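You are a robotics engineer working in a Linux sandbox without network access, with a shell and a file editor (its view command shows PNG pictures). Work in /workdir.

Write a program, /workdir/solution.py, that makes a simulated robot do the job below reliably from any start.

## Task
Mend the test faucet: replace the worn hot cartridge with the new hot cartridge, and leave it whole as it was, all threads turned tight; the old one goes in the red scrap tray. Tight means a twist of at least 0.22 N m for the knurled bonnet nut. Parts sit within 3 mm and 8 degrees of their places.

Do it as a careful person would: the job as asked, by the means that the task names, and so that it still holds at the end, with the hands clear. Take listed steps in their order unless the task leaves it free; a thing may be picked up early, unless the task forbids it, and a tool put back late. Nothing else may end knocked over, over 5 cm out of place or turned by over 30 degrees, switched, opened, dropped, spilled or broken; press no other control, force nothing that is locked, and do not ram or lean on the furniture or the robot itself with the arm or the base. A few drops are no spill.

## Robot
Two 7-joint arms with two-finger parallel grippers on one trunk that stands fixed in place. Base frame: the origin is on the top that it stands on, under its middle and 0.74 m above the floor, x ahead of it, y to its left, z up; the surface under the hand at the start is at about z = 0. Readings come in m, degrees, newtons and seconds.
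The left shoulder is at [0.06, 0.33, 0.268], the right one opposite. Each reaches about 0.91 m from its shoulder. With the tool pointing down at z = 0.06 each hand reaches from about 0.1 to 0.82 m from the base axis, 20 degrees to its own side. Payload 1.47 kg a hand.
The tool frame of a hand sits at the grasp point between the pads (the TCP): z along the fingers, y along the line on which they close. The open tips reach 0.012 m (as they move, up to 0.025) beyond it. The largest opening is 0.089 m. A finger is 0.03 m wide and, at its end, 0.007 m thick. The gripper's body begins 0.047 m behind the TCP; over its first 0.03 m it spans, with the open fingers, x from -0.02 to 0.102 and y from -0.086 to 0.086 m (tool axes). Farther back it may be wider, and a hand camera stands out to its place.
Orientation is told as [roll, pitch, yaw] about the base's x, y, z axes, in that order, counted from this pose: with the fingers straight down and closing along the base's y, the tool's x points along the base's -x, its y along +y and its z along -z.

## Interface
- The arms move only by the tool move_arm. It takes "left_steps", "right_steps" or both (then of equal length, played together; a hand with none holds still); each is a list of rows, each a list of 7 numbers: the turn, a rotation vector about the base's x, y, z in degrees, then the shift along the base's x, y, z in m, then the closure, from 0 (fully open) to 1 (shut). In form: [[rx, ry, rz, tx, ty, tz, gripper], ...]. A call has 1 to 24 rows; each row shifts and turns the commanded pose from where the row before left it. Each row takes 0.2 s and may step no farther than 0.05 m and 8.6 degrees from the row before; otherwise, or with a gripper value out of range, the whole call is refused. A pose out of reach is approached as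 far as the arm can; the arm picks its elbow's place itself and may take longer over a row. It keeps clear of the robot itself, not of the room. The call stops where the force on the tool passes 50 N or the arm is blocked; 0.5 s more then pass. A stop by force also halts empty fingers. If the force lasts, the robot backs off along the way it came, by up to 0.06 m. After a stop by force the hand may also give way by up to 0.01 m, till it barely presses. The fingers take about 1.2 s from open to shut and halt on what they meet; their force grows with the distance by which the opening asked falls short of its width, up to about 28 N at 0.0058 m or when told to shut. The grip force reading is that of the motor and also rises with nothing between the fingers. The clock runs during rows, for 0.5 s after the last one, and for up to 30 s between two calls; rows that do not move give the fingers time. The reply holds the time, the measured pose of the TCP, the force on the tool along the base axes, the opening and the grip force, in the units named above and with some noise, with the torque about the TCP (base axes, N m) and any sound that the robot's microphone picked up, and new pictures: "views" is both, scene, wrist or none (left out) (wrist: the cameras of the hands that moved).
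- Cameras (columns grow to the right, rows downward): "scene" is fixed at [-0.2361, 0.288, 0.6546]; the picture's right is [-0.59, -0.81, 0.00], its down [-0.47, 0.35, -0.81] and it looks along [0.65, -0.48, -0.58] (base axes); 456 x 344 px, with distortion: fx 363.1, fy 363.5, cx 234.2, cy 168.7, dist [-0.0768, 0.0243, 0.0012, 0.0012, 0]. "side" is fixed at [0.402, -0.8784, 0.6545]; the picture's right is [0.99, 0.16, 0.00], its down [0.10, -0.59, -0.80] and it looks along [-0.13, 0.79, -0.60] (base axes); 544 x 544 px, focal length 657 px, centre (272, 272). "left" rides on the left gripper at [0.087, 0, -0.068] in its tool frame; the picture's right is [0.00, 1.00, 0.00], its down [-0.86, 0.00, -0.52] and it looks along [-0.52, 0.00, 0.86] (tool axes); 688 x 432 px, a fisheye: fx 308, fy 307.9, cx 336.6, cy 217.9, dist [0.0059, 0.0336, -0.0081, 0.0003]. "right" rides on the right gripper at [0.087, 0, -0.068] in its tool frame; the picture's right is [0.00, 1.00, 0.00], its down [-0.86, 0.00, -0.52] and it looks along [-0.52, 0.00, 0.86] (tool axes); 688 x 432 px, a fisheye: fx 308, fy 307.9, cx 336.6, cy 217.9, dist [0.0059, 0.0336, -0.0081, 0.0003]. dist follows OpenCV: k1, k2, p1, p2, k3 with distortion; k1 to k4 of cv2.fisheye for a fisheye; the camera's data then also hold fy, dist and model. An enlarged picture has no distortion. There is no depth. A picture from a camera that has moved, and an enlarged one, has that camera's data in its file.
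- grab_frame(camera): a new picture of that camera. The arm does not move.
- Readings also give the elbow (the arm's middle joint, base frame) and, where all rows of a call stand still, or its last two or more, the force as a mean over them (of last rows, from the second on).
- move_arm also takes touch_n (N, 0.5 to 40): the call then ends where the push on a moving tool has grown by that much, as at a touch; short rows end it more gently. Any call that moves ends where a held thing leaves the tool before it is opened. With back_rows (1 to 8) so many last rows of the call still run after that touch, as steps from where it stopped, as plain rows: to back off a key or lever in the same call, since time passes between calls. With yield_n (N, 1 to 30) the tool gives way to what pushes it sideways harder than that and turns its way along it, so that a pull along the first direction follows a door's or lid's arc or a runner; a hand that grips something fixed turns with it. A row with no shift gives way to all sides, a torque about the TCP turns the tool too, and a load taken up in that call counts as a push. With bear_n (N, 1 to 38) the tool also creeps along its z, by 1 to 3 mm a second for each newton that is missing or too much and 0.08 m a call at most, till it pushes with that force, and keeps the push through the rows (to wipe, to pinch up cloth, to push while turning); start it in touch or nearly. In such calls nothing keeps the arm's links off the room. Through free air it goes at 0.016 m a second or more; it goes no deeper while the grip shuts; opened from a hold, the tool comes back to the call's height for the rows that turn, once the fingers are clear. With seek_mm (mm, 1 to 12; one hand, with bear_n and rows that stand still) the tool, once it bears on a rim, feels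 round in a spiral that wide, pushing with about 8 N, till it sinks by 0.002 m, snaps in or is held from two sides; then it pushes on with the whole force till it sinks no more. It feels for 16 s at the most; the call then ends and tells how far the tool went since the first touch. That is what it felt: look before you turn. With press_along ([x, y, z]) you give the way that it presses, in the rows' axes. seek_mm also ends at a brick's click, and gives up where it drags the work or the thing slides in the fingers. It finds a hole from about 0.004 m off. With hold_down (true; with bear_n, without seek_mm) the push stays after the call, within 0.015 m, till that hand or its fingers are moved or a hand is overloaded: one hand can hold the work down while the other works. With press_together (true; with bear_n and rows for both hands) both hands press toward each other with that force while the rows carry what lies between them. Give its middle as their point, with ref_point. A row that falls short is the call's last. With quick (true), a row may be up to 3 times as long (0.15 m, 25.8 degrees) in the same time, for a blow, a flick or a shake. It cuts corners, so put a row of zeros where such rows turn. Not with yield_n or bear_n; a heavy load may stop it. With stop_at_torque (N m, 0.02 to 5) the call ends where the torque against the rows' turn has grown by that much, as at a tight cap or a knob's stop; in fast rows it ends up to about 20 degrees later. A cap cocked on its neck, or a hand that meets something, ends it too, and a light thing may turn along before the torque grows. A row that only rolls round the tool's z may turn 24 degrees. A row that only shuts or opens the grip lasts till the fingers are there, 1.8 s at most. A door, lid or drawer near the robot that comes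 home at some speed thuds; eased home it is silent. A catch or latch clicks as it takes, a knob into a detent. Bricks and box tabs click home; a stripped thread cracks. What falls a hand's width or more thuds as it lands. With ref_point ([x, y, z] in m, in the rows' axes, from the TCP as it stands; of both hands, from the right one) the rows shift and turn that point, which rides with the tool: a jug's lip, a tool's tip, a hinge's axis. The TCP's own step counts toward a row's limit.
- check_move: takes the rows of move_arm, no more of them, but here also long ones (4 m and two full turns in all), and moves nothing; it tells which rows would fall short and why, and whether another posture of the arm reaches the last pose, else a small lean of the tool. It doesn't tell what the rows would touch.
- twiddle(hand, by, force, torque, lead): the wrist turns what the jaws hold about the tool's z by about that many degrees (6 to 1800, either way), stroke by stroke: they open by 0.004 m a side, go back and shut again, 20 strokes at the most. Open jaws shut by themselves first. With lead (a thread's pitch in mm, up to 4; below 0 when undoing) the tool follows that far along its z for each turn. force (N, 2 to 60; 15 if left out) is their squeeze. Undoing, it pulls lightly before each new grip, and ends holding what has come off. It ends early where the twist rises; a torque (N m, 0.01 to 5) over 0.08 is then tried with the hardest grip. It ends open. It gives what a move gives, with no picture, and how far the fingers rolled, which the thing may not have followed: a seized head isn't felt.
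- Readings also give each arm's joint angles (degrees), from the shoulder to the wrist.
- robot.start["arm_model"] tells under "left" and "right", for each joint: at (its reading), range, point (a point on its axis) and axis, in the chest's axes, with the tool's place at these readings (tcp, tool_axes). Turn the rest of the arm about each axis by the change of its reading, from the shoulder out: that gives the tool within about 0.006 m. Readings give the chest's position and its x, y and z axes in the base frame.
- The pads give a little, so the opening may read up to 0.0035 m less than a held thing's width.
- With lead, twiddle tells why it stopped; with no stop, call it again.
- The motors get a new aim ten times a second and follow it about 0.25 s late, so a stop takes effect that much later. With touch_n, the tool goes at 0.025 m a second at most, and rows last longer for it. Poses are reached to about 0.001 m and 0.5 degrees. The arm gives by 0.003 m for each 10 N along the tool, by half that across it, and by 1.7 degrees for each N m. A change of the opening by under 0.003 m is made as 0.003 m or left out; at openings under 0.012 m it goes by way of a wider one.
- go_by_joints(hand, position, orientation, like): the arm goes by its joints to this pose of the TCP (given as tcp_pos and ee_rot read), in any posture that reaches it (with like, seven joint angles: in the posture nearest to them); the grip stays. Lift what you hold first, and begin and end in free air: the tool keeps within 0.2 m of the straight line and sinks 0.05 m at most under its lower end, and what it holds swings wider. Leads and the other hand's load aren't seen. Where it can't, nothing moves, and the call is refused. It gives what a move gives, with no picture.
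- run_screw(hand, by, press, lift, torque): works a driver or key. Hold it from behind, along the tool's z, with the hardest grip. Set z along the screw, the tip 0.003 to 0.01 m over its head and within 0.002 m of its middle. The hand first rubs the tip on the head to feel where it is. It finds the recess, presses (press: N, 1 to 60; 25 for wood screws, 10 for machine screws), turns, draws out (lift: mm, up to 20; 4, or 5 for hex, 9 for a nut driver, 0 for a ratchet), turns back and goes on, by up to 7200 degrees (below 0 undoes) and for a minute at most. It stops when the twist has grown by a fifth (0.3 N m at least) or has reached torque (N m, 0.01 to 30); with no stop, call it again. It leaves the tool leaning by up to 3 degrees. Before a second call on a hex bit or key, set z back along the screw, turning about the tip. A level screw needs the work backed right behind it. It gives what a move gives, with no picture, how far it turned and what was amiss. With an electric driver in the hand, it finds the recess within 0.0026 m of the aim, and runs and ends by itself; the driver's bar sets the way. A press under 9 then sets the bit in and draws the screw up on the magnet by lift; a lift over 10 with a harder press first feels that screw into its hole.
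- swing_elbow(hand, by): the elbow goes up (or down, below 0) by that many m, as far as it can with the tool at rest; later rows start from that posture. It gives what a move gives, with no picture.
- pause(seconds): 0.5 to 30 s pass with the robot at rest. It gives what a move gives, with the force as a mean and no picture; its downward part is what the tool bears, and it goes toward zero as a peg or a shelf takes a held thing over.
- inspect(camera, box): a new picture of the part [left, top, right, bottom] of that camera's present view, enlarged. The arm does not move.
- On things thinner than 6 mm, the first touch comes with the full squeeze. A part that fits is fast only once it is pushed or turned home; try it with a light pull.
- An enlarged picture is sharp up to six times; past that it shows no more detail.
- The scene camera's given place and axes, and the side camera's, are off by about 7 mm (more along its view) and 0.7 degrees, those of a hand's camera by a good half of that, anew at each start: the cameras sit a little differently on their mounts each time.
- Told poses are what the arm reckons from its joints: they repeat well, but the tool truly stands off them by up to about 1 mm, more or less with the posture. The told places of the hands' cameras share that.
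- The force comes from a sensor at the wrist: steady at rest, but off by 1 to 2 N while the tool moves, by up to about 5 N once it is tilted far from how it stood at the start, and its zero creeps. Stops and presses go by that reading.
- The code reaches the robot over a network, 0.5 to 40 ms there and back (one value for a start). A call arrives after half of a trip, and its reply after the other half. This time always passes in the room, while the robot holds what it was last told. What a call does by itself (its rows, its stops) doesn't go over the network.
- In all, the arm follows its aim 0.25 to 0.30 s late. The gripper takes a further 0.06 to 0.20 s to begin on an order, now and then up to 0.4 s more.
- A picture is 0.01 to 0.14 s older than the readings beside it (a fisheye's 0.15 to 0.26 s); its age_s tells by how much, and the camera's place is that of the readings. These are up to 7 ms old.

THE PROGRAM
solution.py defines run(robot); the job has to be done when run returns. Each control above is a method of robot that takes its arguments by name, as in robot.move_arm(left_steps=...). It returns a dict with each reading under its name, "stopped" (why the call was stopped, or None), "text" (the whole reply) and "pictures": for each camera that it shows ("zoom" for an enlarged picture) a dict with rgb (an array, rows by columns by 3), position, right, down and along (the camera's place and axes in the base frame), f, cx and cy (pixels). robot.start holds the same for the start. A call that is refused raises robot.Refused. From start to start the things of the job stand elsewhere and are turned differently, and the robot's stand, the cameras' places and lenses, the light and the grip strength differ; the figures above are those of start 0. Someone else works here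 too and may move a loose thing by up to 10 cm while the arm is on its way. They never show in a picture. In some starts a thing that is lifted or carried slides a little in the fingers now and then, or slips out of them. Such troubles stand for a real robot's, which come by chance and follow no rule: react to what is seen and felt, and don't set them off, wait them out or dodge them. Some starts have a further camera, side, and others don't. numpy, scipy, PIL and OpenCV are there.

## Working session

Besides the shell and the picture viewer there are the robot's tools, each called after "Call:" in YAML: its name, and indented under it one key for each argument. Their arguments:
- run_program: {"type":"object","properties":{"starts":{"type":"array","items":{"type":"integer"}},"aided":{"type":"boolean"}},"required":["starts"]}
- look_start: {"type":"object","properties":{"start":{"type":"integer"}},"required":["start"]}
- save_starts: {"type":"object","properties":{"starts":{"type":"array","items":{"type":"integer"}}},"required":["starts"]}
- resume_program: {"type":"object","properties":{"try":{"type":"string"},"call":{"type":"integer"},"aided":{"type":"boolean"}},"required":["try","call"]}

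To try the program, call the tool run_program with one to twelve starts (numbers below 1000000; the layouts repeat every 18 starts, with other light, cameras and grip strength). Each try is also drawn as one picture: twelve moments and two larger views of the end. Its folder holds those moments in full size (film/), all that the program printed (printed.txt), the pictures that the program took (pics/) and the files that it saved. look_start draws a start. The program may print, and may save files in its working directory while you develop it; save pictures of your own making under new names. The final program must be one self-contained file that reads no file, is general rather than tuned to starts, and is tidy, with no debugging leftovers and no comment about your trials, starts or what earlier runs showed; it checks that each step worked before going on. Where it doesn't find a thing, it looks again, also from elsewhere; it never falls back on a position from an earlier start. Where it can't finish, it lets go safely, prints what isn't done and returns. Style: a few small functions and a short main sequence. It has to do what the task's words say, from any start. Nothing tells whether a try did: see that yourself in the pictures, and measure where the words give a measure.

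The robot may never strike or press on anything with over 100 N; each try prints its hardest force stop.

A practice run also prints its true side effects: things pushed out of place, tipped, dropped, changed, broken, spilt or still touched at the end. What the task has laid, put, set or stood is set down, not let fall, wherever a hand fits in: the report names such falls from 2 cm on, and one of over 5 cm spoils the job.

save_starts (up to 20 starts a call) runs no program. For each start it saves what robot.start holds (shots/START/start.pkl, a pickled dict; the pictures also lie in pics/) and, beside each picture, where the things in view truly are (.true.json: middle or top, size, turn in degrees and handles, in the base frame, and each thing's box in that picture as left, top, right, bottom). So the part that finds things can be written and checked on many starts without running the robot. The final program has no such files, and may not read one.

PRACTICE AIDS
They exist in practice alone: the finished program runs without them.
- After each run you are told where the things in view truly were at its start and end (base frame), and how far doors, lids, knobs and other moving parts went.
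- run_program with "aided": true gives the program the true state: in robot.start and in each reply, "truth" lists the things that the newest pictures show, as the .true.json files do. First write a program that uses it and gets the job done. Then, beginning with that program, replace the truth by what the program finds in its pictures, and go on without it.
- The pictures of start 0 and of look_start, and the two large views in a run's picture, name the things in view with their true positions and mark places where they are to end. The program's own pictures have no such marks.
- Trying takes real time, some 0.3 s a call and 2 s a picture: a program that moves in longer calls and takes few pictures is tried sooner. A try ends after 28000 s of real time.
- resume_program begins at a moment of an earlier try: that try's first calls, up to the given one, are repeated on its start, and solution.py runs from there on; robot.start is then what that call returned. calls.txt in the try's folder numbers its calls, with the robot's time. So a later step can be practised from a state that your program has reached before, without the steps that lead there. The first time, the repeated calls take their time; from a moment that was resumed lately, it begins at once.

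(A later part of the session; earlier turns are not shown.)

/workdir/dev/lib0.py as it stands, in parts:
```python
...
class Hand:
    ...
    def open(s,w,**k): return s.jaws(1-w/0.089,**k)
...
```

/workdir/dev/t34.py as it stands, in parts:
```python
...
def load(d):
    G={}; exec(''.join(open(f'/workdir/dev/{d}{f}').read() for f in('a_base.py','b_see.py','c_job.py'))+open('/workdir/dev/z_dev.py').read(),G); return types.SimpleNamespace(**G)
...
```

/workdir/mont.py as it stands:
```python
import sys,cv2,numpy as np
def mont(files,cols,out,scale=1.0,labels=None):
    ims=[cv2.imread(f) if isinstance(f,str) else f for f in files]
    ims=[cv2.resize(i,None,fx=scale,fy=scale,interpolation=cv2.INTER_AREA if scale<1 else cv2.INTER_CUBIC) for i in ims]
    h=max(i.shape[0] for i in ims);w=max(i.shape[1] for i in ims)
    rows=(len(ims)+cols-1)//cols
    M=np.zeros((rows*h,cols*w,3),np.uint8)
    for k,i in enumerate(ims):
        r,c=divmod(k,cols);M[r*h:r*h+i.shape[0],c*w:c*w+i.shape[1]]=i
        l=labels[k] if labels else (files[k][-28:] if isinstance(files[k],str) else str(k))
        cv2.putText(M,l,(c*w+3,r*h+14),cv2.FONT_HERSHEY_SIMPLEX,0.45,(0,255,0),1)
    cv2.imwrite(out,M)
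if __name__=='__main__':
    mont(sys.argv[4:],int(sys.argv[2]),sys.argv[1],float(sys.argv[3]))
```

```bash
cd /workdir; sed -n 700,1030p solution.py
```

```text
    def rod(self):
        half = self.axis * max(0, self.shape.height / 2 - self.shape.radius)
        return self.middle - half, self.middle + half, self.shape.radius + SKIN

    def balk(self, yaw):
        self.lost, self.balks = True, self.balks + [yaw]


class Scout:
    """Finds the faucet and what stands round it, sends the spare arm aside, and keeps track of the parts."""

    def __init__(self, robot):
        self.robot, self.room, self.outlooks, self.doubted = robot, Room(), None, []
        arms = [Arm(robot, side, self.room) for side in ("left", "right")]
        self.spot_faucet(arms)
        self.arm, spare = sorted(arms, key=lambda arm: length(arm.base - self.room.faucet.world(BOARD[0])))
        self.eye = Eye(self.arm)
        self.stow(spare)
        self.first_views = self.survey()
        self.measure_room(self.first_views)

    def spot_faucet(self, arms):
        views = [View(picture) for picture in self.robot.start["pictures"].values()]
        for turn, arm in itertools.product((0, 90, 90, -270), arms):
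            if self.guess_faucet(views):
                return
            arm.route([(0, [pose([*arm.aim[:2], 0.42], arm.aim[3] + turn)])])
            views = [Eye(arm).wide(), View(self.robot.grab_frame(camera="scene")["pictures"]["scene"])]
        raise Trouble("the faucet does not show")

    def guess_faucet(self, views):
        guesses = [guess for view in views for guess in faucet_guesses(view)]
        merit, faucet = max(guesses, key=lambda guess: guess[0], default=(0, None))
        if merit > 0.2:
            self.room.faucet = faucet
        return merit > 0.2

    def stow(self, arm):
        side = np.sign(arm.base[1])
        arm.route([(30 * k, [pose(arm.base + 0.26 * heading(side * way) + 0.42 * UP, yaw)])
                   for k, way in enumerate((20, 0, -15)) for yaw in range(0, 360, 30)])
        tcp, axes, points, _ = arm.chain(arm.joints)
        bones = [*points[[1, 3, 5, 6]], tcp - 0.03 * axes[:, 2]]
        self.room.rods.update({f"spare arm {k}": (a, b, 0.06) for k, (a, b) in enumerate(zip(bones, bones[1:]))})

    def survey(self):
        """Four views from high over the hot valve, from the same poses each time."""
        arm, above, views = self.arm, self.room.faucet.origin + 0.33 * UP, []
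        inward = bearing(arm.base - above)
        turns = np.copysign(1, wrap(arm.aim[3] - inward)) * np.array([135, 45, -45, -135])
        self.outlooks = self.outlooks or [
            [(abs(off), [pose(above, inward + turn + off)]) for off in (0, -20, 20, -40, 40)] for turn in turns]
        arm.jaws(OPEN)
        for options in self.outlooks:
            options[:] = [(0, arm.travel(options))]
            views.append(self.eye.wide())
        return views

    def elsewhere(self):
        """Pairs of views from other places round the faucet."""
        for u, v in itertools.product((0.35, 0.1, -0.15), (-0.2, 0.0)):
            with contextlib.suppress(Trouble):
                yield self.look_twice(self.room.faucet.world([u, v, 0]), (0.3,), self.eye.wide)

    def look_twice(self, spot, distances, look, views=()):
        """Adds two views of the spot along free rays that lie well apart, each from one of these distances."""
        stands = grid(distances, range(0, 360, 20), (0, -20, -35, 20))
        poses = np.array([backed(pose(spot, yaw, tilt), far) for far, yaw, tilt in stands])
        rays = unit(poses[:, :3] + tool_axes(poses) @ CAMERA - spot)
        on_rays = spot + np.multiply.outer(np.arange(0.02, 0.2, 0.01), rays)
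        gaps = self.room.distance(on_rays, self.room.stacked(spot)).min(0)
        costs = 200 * stands[:, 0] + np.abs(stands[:, 2]) + 8000 * np.maximum(0, 0.015 - gaps)
        for _ in range(2):
            alike = sum(rays @ unit(view.eye - spot) > 0.91 for view in views)
            self.arm.travel(list(zip(costs + 300 * alike, poses[:, None])))
            views = [*views, look()]
        return views

    def measure_room(self, views):
        room = self.room
        self.guess_faucet(views)
        self.eye.mount, room.faucet = calibrate(views, room.faucet)
        room.rods["valve"] = (room.faucet.origin, room.faucet.origin + 0.048 * UP, 0.018)
        room.leaflet = find_leaflet(views, room.faucet)
        self.locate_tray(views)
        points = room.faucet.world(grid(np.arange(-0.36, 0.56, 0.005), np.arange(-0.36, 0.16, 0.005), [0]))
        things = cKDTree(points[clutter(views, points) > 0.12])
        spots = room.faucet.world(grid(np.arange(-0.3, 0.5, 0.01), np.arange(-0.3, 0.1, 0.01), [0]))
        self.bare = spots[things.query(spots)[0] > 0.04]

    def locate_tray(self, views):
        for views in itertools.chain([views], self.elsewhere()):
            tray = find_tray(views, self.room.faucet)
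            if tray:
                self.room.tray = tray
                return
        raise Trouble("the scrap tray does not show")

    def check_tray(self):
        """Looks down at the tray, in case it has been moved."""
        stands = grid([0.2, 0.26], range(0, 360, 30), [0, -20, 20])
        with contextlib.suppress(NoWay):
            self.arm.travel([(500 * high + abs(tilt), [backed(pose(self.room.tray.origin, yaw, tilt), high)])
                             for high, yaw, tilt in stands])
        self.locate_tray([self.eye.wide()])

    def shun(self, point):
        """Gives up a place for setting things down."""
        self.bare = self.bare[length((self.bare - point)[:, :2]) > 0.03]

    def seat(self, part):
        return self.room.faucet.origin + UP * (part.seat + part.shape.height / 2)

    def on_valve(self, part):
        return length((part.middle - self.seat(part))[:2]) < 0.006 and part.middle[2] > 0.03

    def resting(self, part, spot, reach, pitch, axes):
        """Places (middles, axes) that the part may have come to rest at near the spot, those on the valve too."""
        spots = spot * [1, 1, 0] + grid(*[np.arange(-reach, reach + 1e-6, pitch)] * 2, [0])
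        spots = spots[length(spots - self.room.faucet.origin) > 0.015]
        spots[:, 2] = self.room.perch(spots)
        places = [(spots + UP * part.shape.rise(axis), np.tile(axis, (len(spots), 1))) for axis in axes]
        if length((spot - self.room.faucet.origin)[:2]) < reach + 0.01:
            stack = self.seat(part) + np.outer(np.arange(0, STEM_TOP - part.seat + 0.001, pitch), UP)
            places += [(stack, np.tile(axis, (len(stack), 1))) for axis in axes[:2]]
        return [np.concatenate(arrays) for arrays in zip(*places)]

    def note(self, part, views, middle, axis, score):
        """Takes a fit as the part's place, if it is good enough."""
        part.lost = score < FAIR
        if not part.lost:
            if part.balks and length(middle - part.middle) > 0.02:
                part.balks = []
            part.middle, part.axis, part.mark = middle, axis, part.shape.spin(views, middle, axis, part.mark)
            self.room.rods[part.name] = part.rod()
        return not part.lost

    def sight(self, part):
        """From where the hand is, measures the part; true if it is about where it should be."""
        views = [self.eye.close(part.middle)]
        if self.on_valve(part):
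            places, moves = self.resting(part, self.seat(part), 0, 0.001, [part.axis]), np.diag([0.3, 0.3, 1])
        else:
            offsets = np.arange(-0.012, 0.0121, 0.0015)
            places, moves = (part.middle + grid(offsets, offsets, [0]), part.axis), np.eye(3)[:2]
        return self.note(part, views, *part.shape.search(views, *places, 0.0015, moves))

    def examine(self, part, spot):
        """The part's best fit near a spot, however it lies, from two to four sides: views, middle, axis and score."""
        views, middle = [], spot
        while len(views) < 4:
            spot = middle * [1, 1, 0] + UP * (0.02 + self.room.perch(middle))
            views = self.look_twice(spot, (0.11, 0.15, 0.2), lambda: self.eye.close(spot, 0.06), views)
            places = self.resting(part, spot, 0.024, 0.003, RESTS)
            middle, axis, _ = part.shape.search(views, *places, 0.003, np.eye(3), loose=True)
            scores = part.shape.scores(views, middle[None], axis, 0.0003, WARY)[:, 0]
            if scores.min() > SURE or scores.max() < POOR:
                break
        if abs(axis[2]) > 0.99:
            axis, rest = UP * np.sign(axis[2]), self.room.perch(middle) + part.shape.rise(UP)
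            middle[2] = rest if abs(middle[2] - rest) < 0.005 else middle[2]
        taken = "valve" not in self.room.stacked(middle) and self.room.distance(middle, ("board", "tray")) < -0.007
        doubt = 0.03 * (0.2 < abs(axis[2]) < 0.99) + 0.03 * sum(length(middle - place) < 0.01 for place in self.doubted)
        return views, middle, axis, 0 if taken else np.median(scores) - doubt

    def likely(self, part, views, before=None):
        """Spots worth a close look: where the table differs from the views before, or a thing has the part's shape."""
        us, vs = np.arange(-0.4, 0.6, 0.002), np.arange(-0.4, 0.36, 0.002)
        points = self.room.faucet.world(grid(us, vs, [0]))
        points[:, 2] = self.room.floor(points)
        free = (self.room.distance(points + 0.012 * UP, ("board", "tray")) > 0.005) & (points[:, 0] > -0.06)
        spots = []
        if before:
            changed = np.float32(change(before, views, points + 0.012 * UP) * free)
            changed = cv2.GaussianBlur(changed.reshape(len(us), len(vs)), (0, 0), 5).ravel()
            spots = sorted(points[peaks(points, changed - 0.12, 0.04, 12)], key=lambda spot: length(spot - part.middle))
        points = points[free & (points[:, 2] == 0) & (clutter(views, points) > 0.08)]
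        scores = np.sort(part.shape.scores(views, points + UP * part.shape.rise(UP), UP, 0.001), 0)[-2:].mean(0)
        return spots + list(points[peaks(points, scores, 0.03, 4)])

    def places_to_look(self, part):
        if part.middle is None:
            yield from self.likely(part, self.first_views)
        else:
            yield part.middle
            with contextlib.suppress(Trouble):
                yield from self.likely(part, self.look_twice(part.middle * [1, 1, 0], (0.25,), self.eye.wide))[:1]
            with contextlib.suppress(Trouble):
                yield from self.likely(part, self.survey(), self.first_views)
            yield from [self.seat(part), *(a for a, _, _ in self.room.standing())]

    def best_fit(self, part, spots):
        """Examines the spots until one surely holds the part; failing that, goes by the best of them."""
        best = [], part.middle, part.axis, 0
        for spot in spots:
            with contextlib.suppress(Trouble):
                best = max(best, self.examine(part, spot), key=lambda fit: fit[3])
            if best[3] > SURE:
                return best
        self.doubted += [best[1]] * int(best[3] >= FAIR)
        return best

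    def find(self, part):
        self.room.rods.pop(part.name, None)
        farther = (self.likely(part, views)[:2] for views in self.elsewhere())
        for spots in itertools.chain([self.places_to_look(part)], farther):
            if self.note(part, *self.best_fit(part, spots)):
                return
        raise Trouble(f"the {part.name} is nowhere to be seen")


# ---------------------------------------------------------------- handling the parts

TILTS = (-35, 50)
STROKE = np.array([0, 0, 0.0005, 120, 0])
THREAD = 0.0045
TIGHT = 0.38
PLAY = 0.015
PUSH = 0.05
PUSHING_HANDS = [(0, 0), (0, -30), (180, 0), (180, 30), (180, 50), *itertools.product((90, 270), (0, -30, 30, 50))]


def righting_tilt(axis):
    """The hand's tilt that sets upright what has this axis in the tool frame; what is held endwise counts as lying."""
    return np.degrees(np.arctan2(axis[0], -axis[2])) if abs(axis[1]) < 0.7 else 90.0


def drawn_off(p):
    """The pose from which the hand comes in to this one, and to which it leaves."""
    return backed(shifted(p, 0.015 * UP), 0.06 + 0.0005 * abs(p[4]))


class Fitter:
    """Takes the parts from place to place with one hand.

    Of the held part, in_hand has the middle, axis and mark in the tool frame, and tilt the hand's tilt as it took it.
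    """

    def __init__(self, robot):
        self.scout = Scout(robot)
        self.arm, self.room = self.scout.arm, self.scout.room
        self.held, self.in_hand, self.tilt = None, None, 0.0
        self.knob = Part("knob", KNOB, 0.077, 0.0455, 0.0145, 0.002)
        self.sleeve = Part("trim sleeve", SLEEVE, 0.03, 0.045, 0.02, 0.006)
        self.nut = Part("bonnet nut", NUT, 0.042, 0.038, 0.0085, 0.002)
        self.worn = Part("worn cartridge", CARTRIDGE, 0.034, 0.012, 0.038, 0.025)
        self.new = Part("new cartridge", CARTRIDGE, 0.034, 0.012, 0.038, 0.025)
        for part in (self.knob, self.sleeve, self.nut, self.worn):
            part.middle, part.mark = self.scout.seat(part), self.room.faucet.axes[0]
            self.room.rods[part.name] = part.rod()

    def bring(self, part, place, arrived):
        """Works on until the part is seen to have arrived, taking it up again from wherever a mishap leaves it."""
        for attempt in range(24):
            self.arm.whim = np.clip(25 * (attempt - 1), 0, 100)
            if part.lost:
                self.scout.find(part)
            if not self.held and arrived(part):
                return
            try:
                (self.take if not self.held else self.park if part.rough else place)(part)
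            except Trouble as trouble:
                print(f"With the {part.name}: {trouble}.")
                self.recover(part)
        raise Trouble(f"the {part.name} would not go to its place")

    def recover(self, part):
        """Frees the hand after a mishap, with the part if it is still held."""
        arm = self.arm
        self.scout.shun(arm.pose[:3])
        with contextlib.suppress(Trouble):
            arm.stay(3)
        if self.held and abs(arm.width - part.width) > 0.004:
            self.let_go(part)
            part.lost = True
        elif not self.held and arm.closure == 1:
            self.let_go(part)
        with contextlib.suppress(Trouble):
            arm.rise(max(0.01, 0.16 - arm.aim[2]), touch_n=15)
            if self.held:
                self.gauge(part)

    # ------------------------------------------------------------ taking

    def approach(self, part, yaw, tilt=0, aside=0):
        """The poses that lead to the grip on the part, the grip last."""
        along = 0 if part.rough else max(part.pinch, part.low + 0.019 * length(part.axis[:2])) - part.shape.height / 2
        lowest = part.middle[2] - part.shape.rise(part.axis) + (part.low if part.axis[2] > 0.9 else 0.002)
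        pads = pose(part.middle + along * part.axis + aside * heading(yaw), yaw, tilt)
        grip = kept_over(backed(pads, 0.013), lowest, part.width)
        return [drawn_off(grip), shifted(grip, 0.015 * UP), grip]

    def grips(self, part, slant):
        """The ways to take the part, as options for travel; best are those from which it can be set upright."""
        on_valve, level = self.scout.on_valve(part), abs(part.axis[2]) > 0.97
        fine = 45 if part is self.knob and not part.rough else 15
        first, step = (bearing(part.mark), fine) if level else (bearing(part.axis) + slant, 180)
        tilts = [0] if on_valve else [0, -10, -20, -30, 10, 20, 30, 45, *[-42, 60] * part.rough]
        spacing = 0.01 if part.shape is CARTRIDGE and slant != 90 else 0.006
        asides = np.array([0, -1, 1, -2, 2]) * spacing if part.rough else [0]
        for yaw, tilt, aside in itertools.product(first + np.arange(0, 360, step), tilts, asides):
            stops = self.approach(part, yaw, tilt, aside)
            stops += [stops[-1] + STROKE] * int(on_valve and part is self.nut)
            upright = 0 if part.rough else righting_tilt(part.axis @ tool_axes(stops[-1]))
            awry = abs(wrap((yaw + stops[-1][3]) / 2 - bearing(part.mark), 180 if part.shape is CARTRIDGE else 360))
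            cost = 0.3 * awry + abs(tilt) + 2000 * abs(aside)
            cost += 200 * (abs(upright) > 5) + 5 * abs(upright - np.clip(upright, *TILTS))
            yield cost + 150 * sum(abs(wrap(yaw - balk, 180)) < 40 for balk in part.balks), stops

    def under(self, part):
        """The names of the part and of what it is on or in, which the fingers may come close to."""
        room, middle = self.room, part.middle
        bases = ["tray"] * int(room.in_tray(middle)) + ["board"] * int(room.on_board(middle))
        return [part.name, *room.stacked(middle), *bases]

    def take(self, part):
        """Picks the part up by its proper grip or a rough one at some slant to its axis; failing that, pushes it."""
        if self.scout.on_valve(part):
            return self.pick(part)
        slants = [None, None, 0] if abs(part.axis[2]) > 0.97 else [None, 0, 90, 25, -25, 55, -55]
        for slant in slants[len(part.balks):]:
            with contextlib.suppress(NoWay):
                return self.pick(part, slant)
        self.push_clear(part)

    def reach_for(self, part, slant):
        """Brings the open fingers round the part, after a last look at it."""
        arm, middle, mark, part.rough = self.arm, part.middle, part.mark, slant is not None
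        part.width = part.girth
        if part.rough:
            part.width = 2 * part.shape.rise(part.axis, heading(bearing(part.axis) + slant + 90))
```

```bash
cd /workdir; wc -l runs/039_start517/calls.txt; tail -n 150 runs/039_start517/calls.txt | cut -c1-220; ls runs/039_start517/pics | tail -40
```

```text
494 runs/039_start517/calls.txt
345 499.1 s move_arm
346 500.1 s swing_elbow
347 500.2 s check_move
348 503.0 s move_arm
349 504.0 s move_arm
350 504.0 s inspect
351 505.0 s move_arm
352 508.6 s move_arm
353 510.0 s move_arm
354 512.1 s move_arm
355 513.5 s move_arm
356 515.7 s move_arm
357 520.6 s check_move
358 526.1 s move_arm
359 527.9 s move_arm
360 528.8 s move_arm
361 533.0 s move_arm
362 534.8 s move_arm
363 536.2 s move_arm
364 537.8 s move_arm
365 538.7 s swing_elbow
366 538.8 s check_move
367 541.4 s move_arm
368 542.4 s move_arm
369 542.4 s inspect
370 543.3 s swing_elbow
371 543.5 s check_move
372 548.0 s move_arm
373 549.0 s move_arm
374 549.1 s inspect
375 551.9 s move_arm
376 552.0 s check_move
377 556.4 s move_arm
378 557.4 s move_arm
379 557.5 s inspect
380 558.5 s move_arm
381 562.0 s move_arm
382 563.4 s move_arm
383 565.6 s move_arm
384 567.0 s move_arm
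385 569.1 s move_arm
386 571.1 s check_move
387 574.2 s move_arm
388 575.2 s move_arm
389 579.0 s move_arm
390 580.2 s move_arm
391 582.1 s move_arm
392 583.1 s move_arm
393 583.2 s inspect
394 584.6 s swing_elbow
395 588.6 s swing_elbow
396 591.5 s move_arm
397 592.7 s move_arm
398 593.7 s move_arm
399 593.7 s inspect
400 595.2 s swing_elbow
401 599.3 s swing_elbow
402 602.5 s move_arm
403 603.6 s move_arm
404 604.6 s move_arm
405 604.7 s inspect
406 606.2 s swing_elbow
407 610.6 s swing_elbow
408 613.7 s move_arm
409 614.9 s move_arm
410 615.9 s move_arm
411 615.9 s inspect
412 617.5 s swing_elbow
413 621.9 s swing_elbow
414 624.9 s move_arm
415 626.1 s move_arm
416 627.1 s move_arm
417 627.1 s inspect
418 628.6 s swing_elbow
419 632.3 s swing_elbow
420 634.0 s check_move
421 635.8 s move_arm
422 636.4 s check_move
423 639.0 s move_arm
424 640.0 s move_arm
425 644.6 s move_arm
426 645.8 s move_arm
427 646.9 s move_arm
428 647.9 s move_arm
429 647.9 s inspect
430 649.4 s swing_elbow
431 653.3 s swing_elbow
432 656.0 s move_arm
433 657.2 s move_arm
434 658.2 s move_arm
435 658.2 s inspect
436 659.6 s swing_elbow
437 663.2 s swing_elbow
438 665.9 s move_arm
439 667.1 s move_arm
440 668.0 s move_arm
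441 668.1 s inspect
442 669.5 s swing_elbow
443 673.1 s swing_elbow
444 675.8 s move_arm
445 676.9 s move_arm
446 677.9 s move_arm
447 678.0 s inspect
448 679.4 s swing_elbow
449 683.1 s swing_elbow
450 685.8 s move_arm
451 686.9 s move_arm
452 687.8 s move_arm
453 687.9 s inspect
454 689.3 s swing_elbow
455 692.9 s swing_elbow
456 695.6 s move_arm
457 696.7 s move_arm
458 697.6 s move_arm
459 697.7 s inspect
460 699.0 s swing_elbow
461 702.6 s swing_elbow
462 705.5 s move_arm
463 706.6 s move_arm
464 707.5 s move_arm
465 707.6 s inspect
466 709.0 s swing_elbow
467 712.8 s swing_elbow
468 715.6 s move_arm
469 716.7 s move_arm
470 717.7 s move_arm
471 717.7 s inspect
472 719.2 s swing_elbow
473 723.2 s swing_elbow
474 726.1 s move_arm
475 727.4 s move_arm
476 728.4 s move_arm
477 728.4 s inspect
478 729.9 s swing_elbow
479 733.9 s swing_elbow
480 736.8 s move_arm
481 738.0 s move_arm
482 739.0 s move_arm
483 739.0 s inspect
484 740.4 s swing_elbow
485 744.4 s swing_elbow
486 747.2 s move_arm
487 748.3 s move_arm
488 749.3 s move_arm
489 749.3 s inspect
490 750.7 s swing_elbow
491 754.6 s swing_elbow
492 757.1 s move_arm
493 758.9 s move_arm
494 759.9 s move_arm
394_zoom.json
394_zoom.png
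414_zoom.json
414_zoom.png
419_zoom.json
419_zoom.png
425_zoom.json
425_zoom.png
439_zoom.json
439_zoom.png
446_zoom.json
446_zoom.png
452_zoom.json
452_zoom.png
458_zoom.json
458_zoom.png
465_zoom.json
465_zoom.png
477_zoom.json
477_zoom.png
484_zoom.json
484_zoom.png
490_zoom.json
490_zoom.png
496_zoom.json
496_zoom.png
502_zoom.json
502_zoom.png
509_zoom.json
509_zoom.png
515_zoom.json
515_zoom.png
521_zoom.json
521_zoom.png
527_zoom.json
527_zoom.png
534_zoom.json
534_zoom.png
540_zoom.json
540_zoom.png
```

```bash
cd /workdir; cat dev/build.sh; cat dev/z_dev.py; cat dev/ev.sh; cat dev/ed.py; cat dev/x_drop.py; cat dev/mk.sh; ls dev
```

```text
#!/bin/bash
# build.sh dev [extra] | final
cd /workdir/dev
if [ "$1" = final ]; then
  cat a_base.py b_see.py c_job.py | grep -v '#DEV' | python -c "
import sys,re
s=sys.stdin.read()
s=s.replace('keep(self.arm, self.arm.robot.grab_frame(camera=self.arm.side))','self.arm.robot.grab_frame(camera=self.arm.side)').replace('keep(arm, arm.robot.inspect(camera=arm.side, box=box))','arm.robot.inspect(camera=arm.side, box=box)')
sys.stdout.write(s)" > ../solution.py
else
  cat a_base.py b_see.py c_job.py z_dev.py $2 > ../solution.py
fi
python -m py_compile ../solution.py && wc -l ../solution.py


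import time, traceback, pickle, collections
np.set_printoptions(precision=4,suppress=True,linewidth=200)
LOG=open('log.txt','w'); DATA=[]; WHY=collections.Counter(); TRUTH={}
TNAME={'knob':'hot knob','trim sleeve':'trim sleeve','bonnet nut':'knurled bonnet nut','worn cartridge':'worn hot cartridge','new cartridge':'hot cartridge'}
def say(*a): print(*a,file=LOG,flush=True)
def log(arm, r):
    arm.reply=r
    extra=[l[:230] for l in r['text'].split('\n') if not l.startswith(('left_','right_','chest','clock','truth','left joints','right joints'))]
    extra=[e.replace('the force on the tool changed by as much as was asked','TOUCH').split('; the commanded')[0] for e in extra]
    say(f"  {arm.side[0]} t={r['clock']:.1f}",arm.pose.round(4).tolist(),'F',arm.force.tolist(),'T',arm.torque.tolist(),'w',arm.width,'j',arm.joints.round().astype(int).tolist(),extra or '')
def keep(arm,r):
    TRUTH['now']=r.get('truth') or []; TRUTH['n']=TRUTH.get('n',0)+1
    say('PIC',TRUTH['n'],list(r['pictures']))
    return r
def truth_line(scout,part,middle,axis,score,tag='FIT'):
    if middle is None: return
    ts=[t for t in TRUTH['now'] if t['name']==TNAME[part.name]]
    t=min(ts,key=lambda t:length(t['centre']-middle)) if ts else None
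    say(tag,part.name,'score %.2f'%score,(1000*scout.room.faucet.local(middle)).round(1),'axis',axis.round(2),'mark was %.0f'%bearing(part.mark),
        t and f"err {(1000*(middle-t['centre'])).round(1)} yaw {t['yaw']} tilt {t['tilt']}")
#!/bin/bash
# ev.sh RUN [from-pattern] : events, fits and troubles in short
grep -E "^(STEP|EVENT|TROUBLE|TRY|FIT|changed|   scores|   no way)" /workdir/runs/$1/log.txt | sed -E 's/ mark was -?[0-9]+//; s/ +/ /g; s/(bonnet|trim|new|worn) //' | awk '/^ scores/{s=$0; sub(/ scores/,"",s); next} /^TRY/{print $0 s; next} {print}' | cut -c1-${2:-150}
def sub(path, pairs):
    s=open(path).read()
    for a,b in pairs:
        assert s.count(a)==1,(path,a,s.count(a))
        s=s.replace(a,b)
    open(path,'w').write(s)


DROP={'armed':False}
RNG=None; T0=time.time()
_bring,_play,_route=Fitter.bring,Arm.play,Arm.route
def bring(self,part,*a):
    global RNG
    RNG=RNG or np.random.default_rng(int(self.scout.robot.start['pictures']['scene']['rgb'].sum()))
    DROP.update(armed=RNG.random()<0.4,f=self)
    _bring(self,part,*a)
def play(self,path,**o):
    f=DROP.get('f')
    if time.time()-T0>3600 and not DROP.get('up'):
        DROP['up']=1; raise self.robot.Refused('test time is up')
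    if DROP['armed'] and f.held and not o and len(path)>3 and length((path[-1]-path[0])[:2])>0.06:
        moving=[i for i in range(1,len(path)) if length((path[i]-path[0])[:2])>0.015]
        k=int(RNG.choice(moving)); DROP['armed']=False
        _play(self,path[:k+1]); say('EVENT drop',f.held.name,self.room.faucet.local(self.pose[:3]).round(3),self.pose[3:].round())
        self.jaws(0.075); self.jaws(0)
        raise Trouble('test drop')
    return _play(self,path,**o)
Fitter.bring,Arm.play=bring,play
#!/bin/bash
# mk.sh MODE FROM TO
cd /workdir/dev; export OMP_NUM_THREADS=1 OPENBLAS_NUM_THREADS=1
timeout 570 python mock.py $1 $(seq $2 2 $3) > /tmp/o1.txt 2>&1 &
timeout 570 python mock.py $1 $(seq $(($2+1)) 2 $3) > /tmp/o2.txt 2>&1; wait
cat /tmp/o1.txt /tmp/o2.txt | sort -n > /tmp/o.txt; echo "OK $(grep -c ' OK ' /tmp/o.txt) of $(wc -l < /tmp/o.txt)"
a_base.py
b_see.py
b_see_v1.py
build.sh
c_job.py
cal.pkl
cam.py
data.py
e1.py
e10.py
e2.py
e3.py
e4.py
e5.py
e6.py
e7.py
e8.py
e9.py
ed.py
ev.sh
final_026.py
final_030.py
final_038.py
hem.sh
lib.py
lib0.py
m1.py
m2.py
mk.sh
mock.py
o1.txt
o2.txt
obs.pkl
old
old2
old3
p1.py
p2.py
pull.py
rl.py
sh.sh
t1.py
t10.py
t11.py
t12.py
t13.py
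t14.py
t15.py
t16.py
t17.py
t18.py
t19.py
t2.py
t20.py
t21.py
t22.py
t23.py
t24.py
t25.py
t26.py
t27.py
t28.py
t29.py
t3.py
t30.py
t31.py
t32.py
t33.py
t34.py
t35.py
t36.py
t37.py
t38.py
t39.py
t4.py
t40.py
t41.py
t5.py
t6.py
t7.py
t8.py
t9.py
tidy1.py
x_drop.py
x_knob.py
z_dev.py
```

```bash
cd /workdir; grep -n '#DEV' dev/a_base.py dev/b_see.py dev/c_job.py | cut -c1-260; sed -n 1,200p dev/mock.py
```

```text
dev/a_base.py:214:        log(self, reply)  #DEV
dev/a_base.py:284:                WHY['conv' if length(miss) >= 0.002 else 'j%s' % (np.nonzero((joints < low) | (joints > high))[0] + 1)] += 1  #DEV
dev/a_base.py:289:        self.ends = joints  #DEV
dev/a_base.py:290:        WHY['forearm'] += int(spare.min() < min(0, spare[0] - 0.005))  #DEV
dev/a_base.py:303:        if "short" in text: say('   check:', text[:200]); WHY['check'] += 1  #DEV
dev/a_base.py:342:        WHY.clear(); began = time.time()  #DEV
dev/a_base.py:346:            WHY['ranked'] += 1  #DEV
dev/a_base.py:351:                    say('   route', len(path), 'top %.2f' % path[:, 2].max(), 'plan %.1fs' % (time.time() - began), stops[-1].round(3).tolist(), 'no. %d' % WHY['ranked'], self.ends.round().tolist())  #DEV
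dev/a_base.py:354:        say('   no way', dict(WHY), self.aim, self.joints)  #DEV
dev/b_see.py:314:    say('cal', len(sights), 'rms %.2f' % np.sqrt(np.mean(misses(x) ** 2)), (x[:3] * 1000).round(1), np.degrees(x[3:6]).round(2))  #DEV
dev/c_job.py:57:        say('faucet merit %.2f' % merit, faucet and (faucet.origin, faucet.yaw))  #DEV
dev/c_job.py:114:        say('room', room.faucet.origin, room.faucet.yaw, 'leaflet', room.faucet.local(room.leaflet.origin), 'tray', room.faucet.local(room.tray.origin), 'bare', len(self.bare))  #DEV
dev/c_job.py:156:        truth_line(self, part, middle, axis, score)  #DEV
dev/c_job.py:183:            say('   scores', scores.round(2)); truth_line(self, part, middle, axis, np.median(scores), 'TRY')  #DEV
dev/c_job.py:204:            say('changed', [(self.room.faucet.local(points[i]).round(3).tolist(), round(float(changed[i]), 2)) for i in peaks(points, changed - 0.05, 0.04, 8)])  #DEV
dev/c_job.py:207:        say('shaped', [(self.room.faucet.local(points[i]).round(3).tolist(), round(float(scores[i]), 2)) for i in peaks(points, scores, 0.03, 4)])  #DEV
dev/c_job.py:293:                say('TROUBLE', part.name, trouble)  #DEV
dev/c_job.py:444:        say('PULL', round(arm.pose[2] - low, 4), arm.force)  #DEV
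dev/c_job.py:522:        truth_line(self.scout, part, middle, UP, score); say('GAUGE', (1000 * self.in_hand[0]).round(1), (1000 * (middle - arm.pose[:3]) @ arm.axes).round(1))  #DEV
dev/c_job.py:566:            say('GAP', part.name, round(gap, 4), (1000 * (arm.pose - home)[:2]).round(1))  #DEV
dev/c_job.py:589:                say('TWIST', round(twists[-1], 3))  #DEV
dev/c_job.py:643:            say('STEP', steps[0][0])  #DEV
dev/c_job.py:648:        say(traceback.format_exc())  #DEV
"""Offline stand-in: kinematics, crude physics and true perception, to test the routes and the recovery logic.
usage: mock.py MODE seeds...   MODE: plain | drop | move ; seed%18 is the layout"""
import sys,pickle,json,glob,os,time,types,numpy as np
from scipy.spatial.transform import Rotation
os.chdir('/tmp')
def make(seed,mode):
    G={}; exec(''.join(open('/workdir/dev/'+f).read() for f in('a_base.py','b_see.py','c_job.py','z_dev.py')).replace("'log.txt'",f"'mock_{mode}{seed}.txt'"),G); globals().update({k:v for k,v in G.items() if not k.startswith('__')})
    n=seed%18; rng=np.random.default_rng(seed); T={}
    for f in glob.glob(f'/workdir/shots/{n}/pics/*.true.json'):
        for t in json.load(open(f))['things']:
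            if 'centre' in t: T[t['name']]=t
    faucet=Frame(T['hot knob']['centre'],T['hot knob']['yaw']); L=T['leaflet']
    if mode=='shift':
        old=faucet; yaw=old.yaw+float(os.environ.get('TURN',0))*rng.choice([-1,1]); faucet=Frame(old.world([.1,0,0])-0.1*heading(yaw)+np.r_[rng.uniform(-.06,.08),rng.uniform(-.08,.08),0],yaw)
        L=dict(centre=faucet.world([rng.uniform(0,.25),rng.uniform(.18,.28),0]),yaw=yaw+rng.uniform(-12,12)); print(seed,'at',faucet.origin[:2].round(2),yaw,end=' ')
    true=Room(); true.faucet=faucet; true.leaflet=Frame(np.array(L['centre'])-0.0965*heading(L['yaw']+90),L['yaw']); true.tray=Frame(faucet.world([0.38,-0.06,0]),faucet.yaw)
    if n==15 and mode!='shift': true.tray=Frame(T['red scrap tray']['centre'],T['red scrap tray']['yaw'])
    true.rods['valve']=(faucet.origin,faucet.origin+0.045*UP,0.017)
    holder=faucet.world([-0.17,-0.085,0])
    S={'knob':(KNOB,0.077,0.0455),'trim sleeve':(SLEEVE,0.03,0.045),'bonnet nut':(NUT,0.042,0.038),'worn cartridge':(CARTRIDGE,0.034,0.012),'new cartridge':(CARTRIDGE,0.034,0.012)}
    P={k:np.array([faucet.origin+UP*(s[1]+s[0].height/2),UP,faucet.axes[0]]) for k,s in S.items()}
    P['new cartridge']=np.array([T['hot cartridge']['centre'],UP,heading(T['hot cartridge']['yaw'])])
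    def free(name,spot,gap):
        return true.distance(spot*[1,1,0]+0.015*UP)>gap and length((spot-holder)[:2])>gap+0.03 and all(length((spot-P[k][0])[:2])>gap+0.025 for k in P if k!=name)
    if mode=='tray' or mode=='shift' and (rng.random()<0.25 or length(true.tray.origin)<0.14 or true.tray.origin[0]<0.05):
        while 1:
            true.tray=None; t=Frame(faucet.world([rng.uniform(-.28,.4),rng.uniform(-.28,.13),0]),rng.uniform(0,180)); pts=t.world(grid([-.06,0,.06],[-.045,0,.045],[0.01]))
            if true.distance(pts).min()>0.01 and length(pts-holder).min()>0.04 and pts[:,0].min()>0.0 and min(length(t.origin-[.06,.33,0]),length(t.origin-[.06,-.33,0]),length(t.origin))>0.15: break
        true.tray=t; print(seed,'tray',faucet.local(t.origin)[:2].round(2),t.origin[:2].round(2),end=' ')
    if mode in('rand','tray','shift'):
        while 1:
            c=faucet.world([rng.uniform(-.25,.25),rng.uniform(-.25,.13),0.028])
            if free('new cartridge',c,0.05) and c[0]>0.02: break
        P['new cartridge']=np.array([c,UP,heading(rng.uniform(0,360))])
    class Mock:
        class Refused(Exception): pass
        def __init__(s):
            s.start=pickle.load(open(f'/workdir/shots/{n}/start.pkl','rb')); s.arms={k:Arm(s,k,Room()) for k in('left','right')}
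            s.r=dict(s.start,pictures={}); s.held=None; s.picks=0; s.tw=0; s.events=[]; s.j=[]; s.carry=0; s.top=0
            s.when=int(rng.choice([1,2,3,4,5,6,7,8]+[4,4,4]*(mode=='hem'))); s.armed=mode in('drop','move','hem')
        def reply(s,why=None,text=''): return dict(s.r,stopped=why,text=text)
        def check_move(s,**k): s.fresh=0; return s.reply()
        def swing_elbow(s,hand,by):
            a=s.arms[hand]; j=a.joints.astype(float)
            for _ in range(30):
                tcp,Q,pts,ln=a.chain(j); J=np.c_[np.cross(ln,tcp-pts),0.3*ln].T; nv=np.linalg.svd(J)[2][-1]
                z=[a.chain(j+d*nv)[2][3][2] for d in(-2,0,2)]; k=np.argmax(z)
                if k==1: break
                jn=s.ik(a,j+(k-1)*2*nv,a.pose[:3],a.axes)
                if abs(jn[6])>max(172,abs(j[6])): break
                j=jn
            s.r[hand+'_joint angles']=j.tolist(); a.read(s.reply()); return s.reply()
        def ik(s,a,j,p,R):
            for _ in range(6):
                tcp,Q,pts,ln=a.chain(j); m=np.r_[p-tcp,0.3*Rotation.from_matrix(R@Q.T).as_rotvec()]
                if length(m)<0.0005: break
                J=np.c_[np.cross(ln,tcp-pts),0.3*ln].T; j=j+np.degrees(J.T@np.linalg.solve(J@J.T+1e-4*np.eye(6),m))
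            return j
        def support(s,name):
            m,ax,_=P[name]
            return S[name][1]+S[name][0].height/2 if length((m-faucet.origin)[:2])<0.006 else true.floor(m)+S[name][0].rise(ax)
        def settle(s,name):
            ax=P[name][1]; P[name][1]=UP*np.sign(ax[2]) if abs(ax[2])>0.93 else unit(ax*[1,1,0])
            z=P[name][0][2]; P[name][0][2]=s.support(name); return z-P[name][0][2]
        def fits(s,name,c,ax):
            sh=S[name][0]; c=c*[1,1,0]+UP*(true.floor(c)+sh.rise(ax)); k=np.linspace(0,360,24)
            if abs(ax[2])>.9: pts=c+sh.radius*heading(k)
            else: n=np.cross(ax,UP); pts=c+grid(np.linspace(-1,1,5)*sh.height/2,[-sh.radius,sh.radius])@np.array([ax,n])
            skip=['board']*int(true.on_board(c))+['tray']*int(true.in_tray(c))
            if mode=='hem' and true.on_board(c) and not true.on_board(c+(pts-c)*0.5).all(): return False
            return true.distance(pts,skip).min()>0 and length((pts-holder)[:,:2]).min()>0.02 and all(length((pts-P[k][0])[:,:2]).min()>S[k][0].radius for k in P if k!=name) and (true.in_tray(pts)==true.in_tray(c)).all()
        def scatter(s,name,reach,turn):
            while 1:
                c=P[name][0]+rng.uniform(0.3,1)*reach*heading(rng.uniform(0,360))
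                if mode=='hem': c=faucet.world([rng.uniform(-.08,.3 if name[0]=='w' else .12),rng.uniform(-.12,.12),0])
                ax=P[name][1]
                if turn: ax=[UP,-UP,heading(rng.uniform(0,360)),heading(rng.uniform(0,360))][rng.integers(2*(S[name][0] is CARTRIDGE),4)]
                if s.fits(name,c,ax) if turn else free(name,c,0.04): break
                reach*=1.02
            P[name][0]=c; P[name][1]=ax
            P[name][2]=unit(np.cross(P[name][1],rng.normal(size=3))); s.settle(name); s.armed=False
            s.events.append(f"{mode} {name} at {P[name][0][:2].round(2)} local {faucet.local(c)[:2].round(2)} axis {P[name][1].round(1)}"); say('EVENT',s.events[-1])
        def move_arm(s,left_steps=None,right_steps=None,**o):
            side='left' if left_steps else 'right'; a=s.arms[side]; rows=np.array(left_steps or right_steps)
            assert len(rows)<=24 and (length(rows[:,3:6])<=0.05).all() and (length(rows[:,:3])<=24).all()
            p,R,j=a.pose[:3].copy(),a.axes,a.joints; why=None; text=''
            for k,row in enumerate(rows):
                R=Rotation.from_rotvec(row[:3],degrees=True).as_matrix()@R; p=p+row[3:6]; j=s.ik(a,j,p,R); s.j.append(j)
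                if abs(j[6])>175 or j[3]>180.5 or abs(j[0])>175: why='limit %s'%j.round(); break
                if 'stop_at_torque' in o and k==3: break
                tip=p+0.025*R[:,2]
                if not s.held and row[6]==1 and o.get('touch_n')==8:
                    nm=s.part.name; d=unit(row[3:6])
                    if (P[nm][0]-tip)@d<S[nm][0].rise(P[nm][1],d)+0.013:
                        for _ in range(30):
                            c=P[nm][0]+row[3:6]+rng.normal(size=3)*[.002,.002,0]; ax=Rotation.from_euler('z',rng.normal()*6,degrees=True).apply(P[nm][1])
                            if s.fits(nm,c,ax): P[nm][2]=unit(np.cross(np.cross(ax,P[nm][2]),ax)); P[nm][0],P[nm][1]=c,ax; s.settle(nm); break
                        else: why='was asked'; break
                    if k==0: s.events.append('push')
                if s.held:
                    P[s.held]=s.rel@R.T+[p,0*UP,0*UP]; d=s.support(s.held)-P[s.held][0][2]; s.carry+=length(row[3:6]); s.top=max(s.top,p[2])
                    if d>0 and 'touch_n' in o: p=p+d*UP; P[s.held][0][2]+=d; why='was asked'; break
                    if s.armed and mode in('drop','hem') and s.picks>=s.when and length(row[3:5])>0.01 and rng.random()<0.2:
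                        s.scatter(s.held,0.08,True); s.held=None; s.r[side+'_width']=0.0; why='the held thing left the tool'; break
            w=(1-rows[-1,6])*0.089
            if s.held and w>0:
                fall=s.settle(s.held)
                if fall>0.012: s.events.append(f'FALL {s.held} {fall:.3f}')
                if length((P[s.held][0]-faucet.origin)[:2])>0.006: s.events.append(f"{s.held[:4]}@{P[s.held][0][:2].round(2)}"+('' if P[s.held][1][2]>.9 else 'L'))
                s.held=None; s.fresh=1
            elif not s.held and w==0 and s.r[side+'_width']>0:
                tip=p+0.013*R[:,2]; near=[k for k in P if length(P[k][0]-tip)<0.03 and (length((P[k][0]-faucet.origin)[:2])>0.006 or k==s.part.name)]
                if near:
                    s.held=near[0]; ay=P[s.held][1]@R[:,1]
                    if 0.05<abs(ay)<0.95:
                        new=R[:,1]*np.sign(ay) if abs(ay)>0.75 and S[s.held][0] is not CARTRIDGE else unit(P[s.held][1]-ay*R[:,1])
                        P[s.held][1]=new; P[s.held][2]=unit(np.cross(np.cross(new,P[s.held][2]),new))
                    if s.part.rough: s.events.append('rough%d/%d'%(np.degrees(np.arcsin(min(1,abs(ay)))),a.pose[4]))
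                    s.rel=(P[s.held]-[p,0*UP,0*UP])@R; s.picks+=s.held!=getattr(s,'last',0) or length((p-faucet.origin)[:2])>0.01; s.last=s.held
                    s.w=S[s.held][0].height if abs(s.rel[1][1])>0.7 else S[s.held][2]
            if 'stop_at_torque' in o: why='torque'; s.tw=1
            elif s.tw and w==0: s.tw+=1
            else: s.tw=0
            s.r[side+'_ft_torque']=[0,0,0.1*s.tw]; s.r[side+'_width']=s.w if s.held else w
            s.r[side+'_tcp_pos']=p.tolist(); s.r[side+'_ee_rot']=Rotation.from_matrix(R*[-1,1,-1]).as_euler('xyz',degrees=True).tolist(); s.r[side+'_joint angles']=j.tolist()
            s.r['clock']+=0.2*len(rows)+0.5
            if w==0 and not s.held: text='heard: snap'
            a.read(s.reply()); return s.reply(why,text)
    m=Mock()
    def look(e,*a):
        e.arm.settle(); return types.SimpleNamespace(eye=e.arm.pose[:3]+e.arm.axes@CAMERA)
    Eye.wide=Eye.close=look
    def spot_faucet(s,arms): s.room.faucet=faucet
    def measure_room(s,views):
        s.room.leaflet,s.room.tray=true.leaflet,true.tray; s.room.rods['valve']=(faucet.origin,faucet.origin+UP*0.048,0.018)
        spots=faucet.world(grid(np.arange(-0.3,0.5,0.01),np.arange(-0.3,0.1,0.01),[0]))
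        s.bare=spots[(true.distance(spots+0.01*UP)>0.055)&(length(spots-holder)>0.08)&(length((spots-P['new cartridge'][0])[:,:2])>0.06)]
    def note(s,part,ok):
        m.part=part; part.lost=not ok
        if ok:
            Shape.spin=lambda *a:P[part.name][2].copy(); return NOTE(s,part,[],P[part.name][0].copy(),P[part.name][1].copy(),0.5)
    NOTE=Scout.note; G['truth_line']=lambda sc,part,mid,*a:say('FIT',part.name,mid)
    def sight(s,part):
        if not note(s,part,length(P[part.name][0]-part.middle)<0.012): return False
        if m.armed and mode=='move' and m.picks>=min(m.when,7) and not s.on_valve(part) and s.arm.width>0.02 and not getattr(m,'fresh',0): m.scatter(part.name,0.1,False)
        return True
    def examine(s,part,spot):
        spot=spot*[1,1,0]+UP*(0.02+s.room.floor(spot)); s.look_twice(spot,(0.11,0.15,0.2),s.eye.wide)
        m.part=part; Shape.spin=lambda *a:P[part.name][2].copy()
        return [],P[part.name][0].copy(),P[part.name][1].copy(),0.5*(length((P[part.name][0]-spot)[:2])<0.025)
    Scout.spot_faucet,Scout.measure_room,Scout.sight,Scout.examine=spot_faucet,measure_room,sight,examine
    Scout.likely=lambda s,part,views,before=None:[holder,P[part.name][0]*[1,1,0]]; Scout.locate_tray=lambda *a:None; Fitter.gauge=lambda *a:None
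    said=[]
    def pr(*a,**k):
        if k: return print(*a,**k)
        said.append(a[0])
        if len(said)>4 and all('clear way' in x for x in said[-5:]): said.append('x'*30); raise Mock.Refused('stuck')
    G['print']=pr
    BRING=Fitter.bring
    def bring(s,*a):
        if mode!='hem' or m.armed: BRING(s,*a)
    Fitter.bring=bring
    t=time.time(); G['run'](m); J=np.array(m.j); log=open(f'mock_{mode}{seed}.txt').read()
    print(seed,'OK ' if 'mended' in said[-1] else 'FAIL','clock %d cpu %d'%(m.r['clock'],time.time()-t),'carry %.1f top %.2f'%(m.carry,m.top),'j3 %d j4 %d j7 %d'%tuple(np.abs(J[:,[2,3,6]]).max(0)),'noway',log.count('no way'),'|',' '.join(m.events[max([0]+[i for i,e in enumerate(m.events) if e.startswith(mode)]):][:7]),'|',''.join({'n':'N'}.get(x[-20],'') or ('S' if 'left the' in x else 'W' if 'clear way' in x else 'J' if 'limit' in x else '?') for x in said[:-1]),said[-1][11:55]*('mended' not in said[-1]),flush=True)
for seed in map(int,sys.argv[2:]):
    make(seed,sys.argv[1])
```

```bash
cd /workdir; dev/build.sh dev
```

```text
1358 ../solution.py
```

Call:
run_program:
  starts: [517]

```text
start 517: the program ran to its end; ended at 600 s after 366 calls; force stops 0; side effects: none; picture: runs/040_start517/film.png
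truly, at the start (base frame, m): hot cartridge middle [0.177, -0.101, 0.028], turned 37.0 degrees; trim sleeve middle [0.283, -0.042, 0.048], turned -45.0 degrees; trim sleeve middle [0.424, -0.184, 0.048], turned -45.0 degrees; hot knob middle [0.283, -0.042, 0.092], turned -45.0 degrees; cold knob middle [0.424, -0.184, 0.092], turned -45.0 degrees; red scrap tray top [0.509, -0.353, 0.004], turned -45.0 degrees; leaflet middle [0.583, -0.051, 0.133], turned -55.0 degrees
truly, at the end (base frame, m): hot cartridge middle [0.283, -0.042, 0.062], turned 135.0 degrees; trim sleeve middle [0.282, -0.043, 0.048], turned -45.0 degrees; trim sleeve middle [0.424, -0.184, 0.048], turned -45.0 degrees; hot knob middle [0.283, -0.042, 0.092], turned -45.0 degrees; cold knob middle [0.424, -0.184, 0.092], turned -45.0 degrees; worn hot cartridge middle [0.509, -0.353, 0.032], turned -79.0 degrees; red scrap tray top [0.509, -0.353, 0.004], turned -45.0 degrees; leaflet middle [0.583, -0.051, 0.133], turned -55.0 degrees; faucet grease tin middle [0.184, 0.495, 0.02], turned -45.0 degrees
The bonnet nut is tight, at 0.47 N m.
The faucet is mended.
```

```bash
cd /workdir; P=runs/039_start517/pics; ls $P/*.png | tail -32 | tr '\n' ' '; python mont.py /tmp/m.png 4 0.6 $(ls $P/*.png | tail -28 | head -20); python - <<'E'
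import json,glob,numpy as np
for f in sorted(glob.glob('/workdir/runs/039_start517/pics/*.json'))[-28:]:
    d=json.load(open(f)); print(f[-14:], np.round(d['position'],3), np.round(d['right'],2), np.round(d['along'],2))
E
```

```text
runs/039_start517/pics/336_right.png runs/039_start517/pics/340_right.png runs/039_start517/pics/346_zoom.png runs/039_start517/pics/351_zoom.png runs/039_start517/pics/356_zoom.png runs/039_start517/pics/361_zoom.png runs/039_start517/pics/367_right.png runs/039_start517/pics/371_right.png runs/039_start517/pics/375_right.png runs/039_start517/pics/379_right.png runs/039_start517/pics/383_zoom.png runs/039_start517/pics/388_zoom.png runs/039_start517/pics/394_zoom.png runs/039_start517/pics/414_zoom.png runs/039_start517/pics/419_zoom.png runs/039_start517/pics/425_zoom.png runs/039_start517/pics/439_zoom.png runs/039_start517/pics/446_zoom.png runs/039_start517/pics/452_zoom.png runs/039_start517/pics/458_zoom.png runs/039_start517/pics/465_zoom.png runs/039_start517/pics/477_zoom.png runs/039_start517/pics/484_zoom.png runs/039_start517/pics/490_zoom.png runs/039_start517/pics/496_zoom.png runs/039_start517/pics/502_zoom.png runs/039_start517/pics/509_zoom.png runs/039_start517/pics/515_zoom.png runs/039_start517/pics/521_zoom.png runs/039_start517/pics/527_zoom.png runs/039_start517/pics/534_zoom.png runs/039_start517/pics/540_zoom.png /356_zoom.json [0.154 0.091 0.238] [ 0.87 -0.5  -0.  ] [-0.26 -0.45 -0.86]
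/361_zoom.json [0.044 0.072 0.288] [ 0.64  0.77 -0.  ] [ 0.4  -0.33 -0.86]
367_right.json [ 0.194 -0.055  0.399] [-0.13  0.99  0.  ] [ 0.51  0.07 -0.86]
371_right.json [0.268 0.042 0.398] [ 0.99  0.14 -0.  ] [ 0.07 -0.51 -0.86]
375_right.json [ 0.366 -0.033  0.399] [ 0.13 -0.99  0.  ] [-0.52 -0.07 -0.85]
379_right.json [ 0.319 -0.12   0.398] [-0.89 -0.46 -0.  ] [-0.24  0.46 -0.85]
/383_zoom.json [ 0.389 -0.513  0.239] [-0.99 -0.17  0.  ] [-0.09  0.5  -0.86]
/388_zoom.json [ 0.456 -0.399  0.198] [ 0.34 -0.94 -0.  ] [-0.49 -0.18 -0.86]
/394_zoom.json [ 0.376 -0.264  0.124] [1. 0. 0.] [ 0.   -0.88 -0.48]
/414_zoom.json [ 0.356 -0.477  0.198] [-0.87  0.5  -0.  ] [ 0.26  0.45 -0.86]
/419_zoom.json [ 0.485 -0.402  0.288] [ 0. -1.  0.] [-0.51 -0.   -0.86]
/425_zoom.json [ 0.358 -0.253  0.124] [ 0.96  0.27 -0.  ] [ 0.24 -0.84 -0.48]
/439_zoom.json [ 0.245 -0.184  0.186] [0.87 0.5  0.  ] [-0.12  0.22 -0.97]
/446_zoom.json [ 0.245 -0.184  0.188] [ 0.87  0.49 -0.01] [-0.13  0.21 -0.97]
/452_zoom.json [ 0.244 -0.185  0.19 ] [ 0.87  0.49 -0.01] [-0.13  0.21 -0.97]
/458_zoom.json [ 0.243 -0.185  0.193] [ 0.87  0.49 -0.01] [-0.13  0.21 -0.97]
/465_zoom.json [ 0.243 -0.186  0.196] [ 0.87  0.49 -0.01] [-0.13  0.22 -0.97]
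/477_zoom.json [ 0.253 -0.182  0.163] [ 0.86  0.5  -0.04] [-0.2   0.26 -0.95]
/484_zoom.json [ 0.253 -0.183  0.164] [ 0.87  0.5  -0.04] [-0.2   0.27 -0.94]
/490_zoom.json [ 0.254 -0.183  0.165] [ 0.87  0.5  -0.05] [-0.2   0.27 -0.94]
/496_zoom.json [ 0.254 -0.183  0.166] [ 0.87  0.5  -0.04] [-0.2   0.27 -0.94]
/502_zoom.json [ 0.254 -0.184  0.167] [ 0.87  0.5  -0.04] [-0.2   0.27 -0.94]
/509_zoom.json [ 0.255 -0.184  0.168] [ 0.87  0.5  -0.04] [-0.2   0.27 -0.94]
/515_zoom.json [ 0.255 -0.184  0.169] [ 0.87  0.5  -0.04] [-0.2   0.27 -0.94]
/521_zoom.json [ 0.253 -0.185  0.171] [ 0.87  0.49 -0.03] [-0.19  0.27 -0.94]
/527_zoom.json [ 0.253 -0.184  0.179] [ 0.87  0.49 -0.04] [-0.19  0.27 -0.94]
/534_zoom.json [ 0.253 -0.184  0.184] [ 0.87  0.5  -0.04] [-0.2   0.27 -0.94]
/540_zoom.json [ 0.253 -0.183  0.184] [ 0.87  0.5  -0.04] [-0.2   0.27 -0.94]
```

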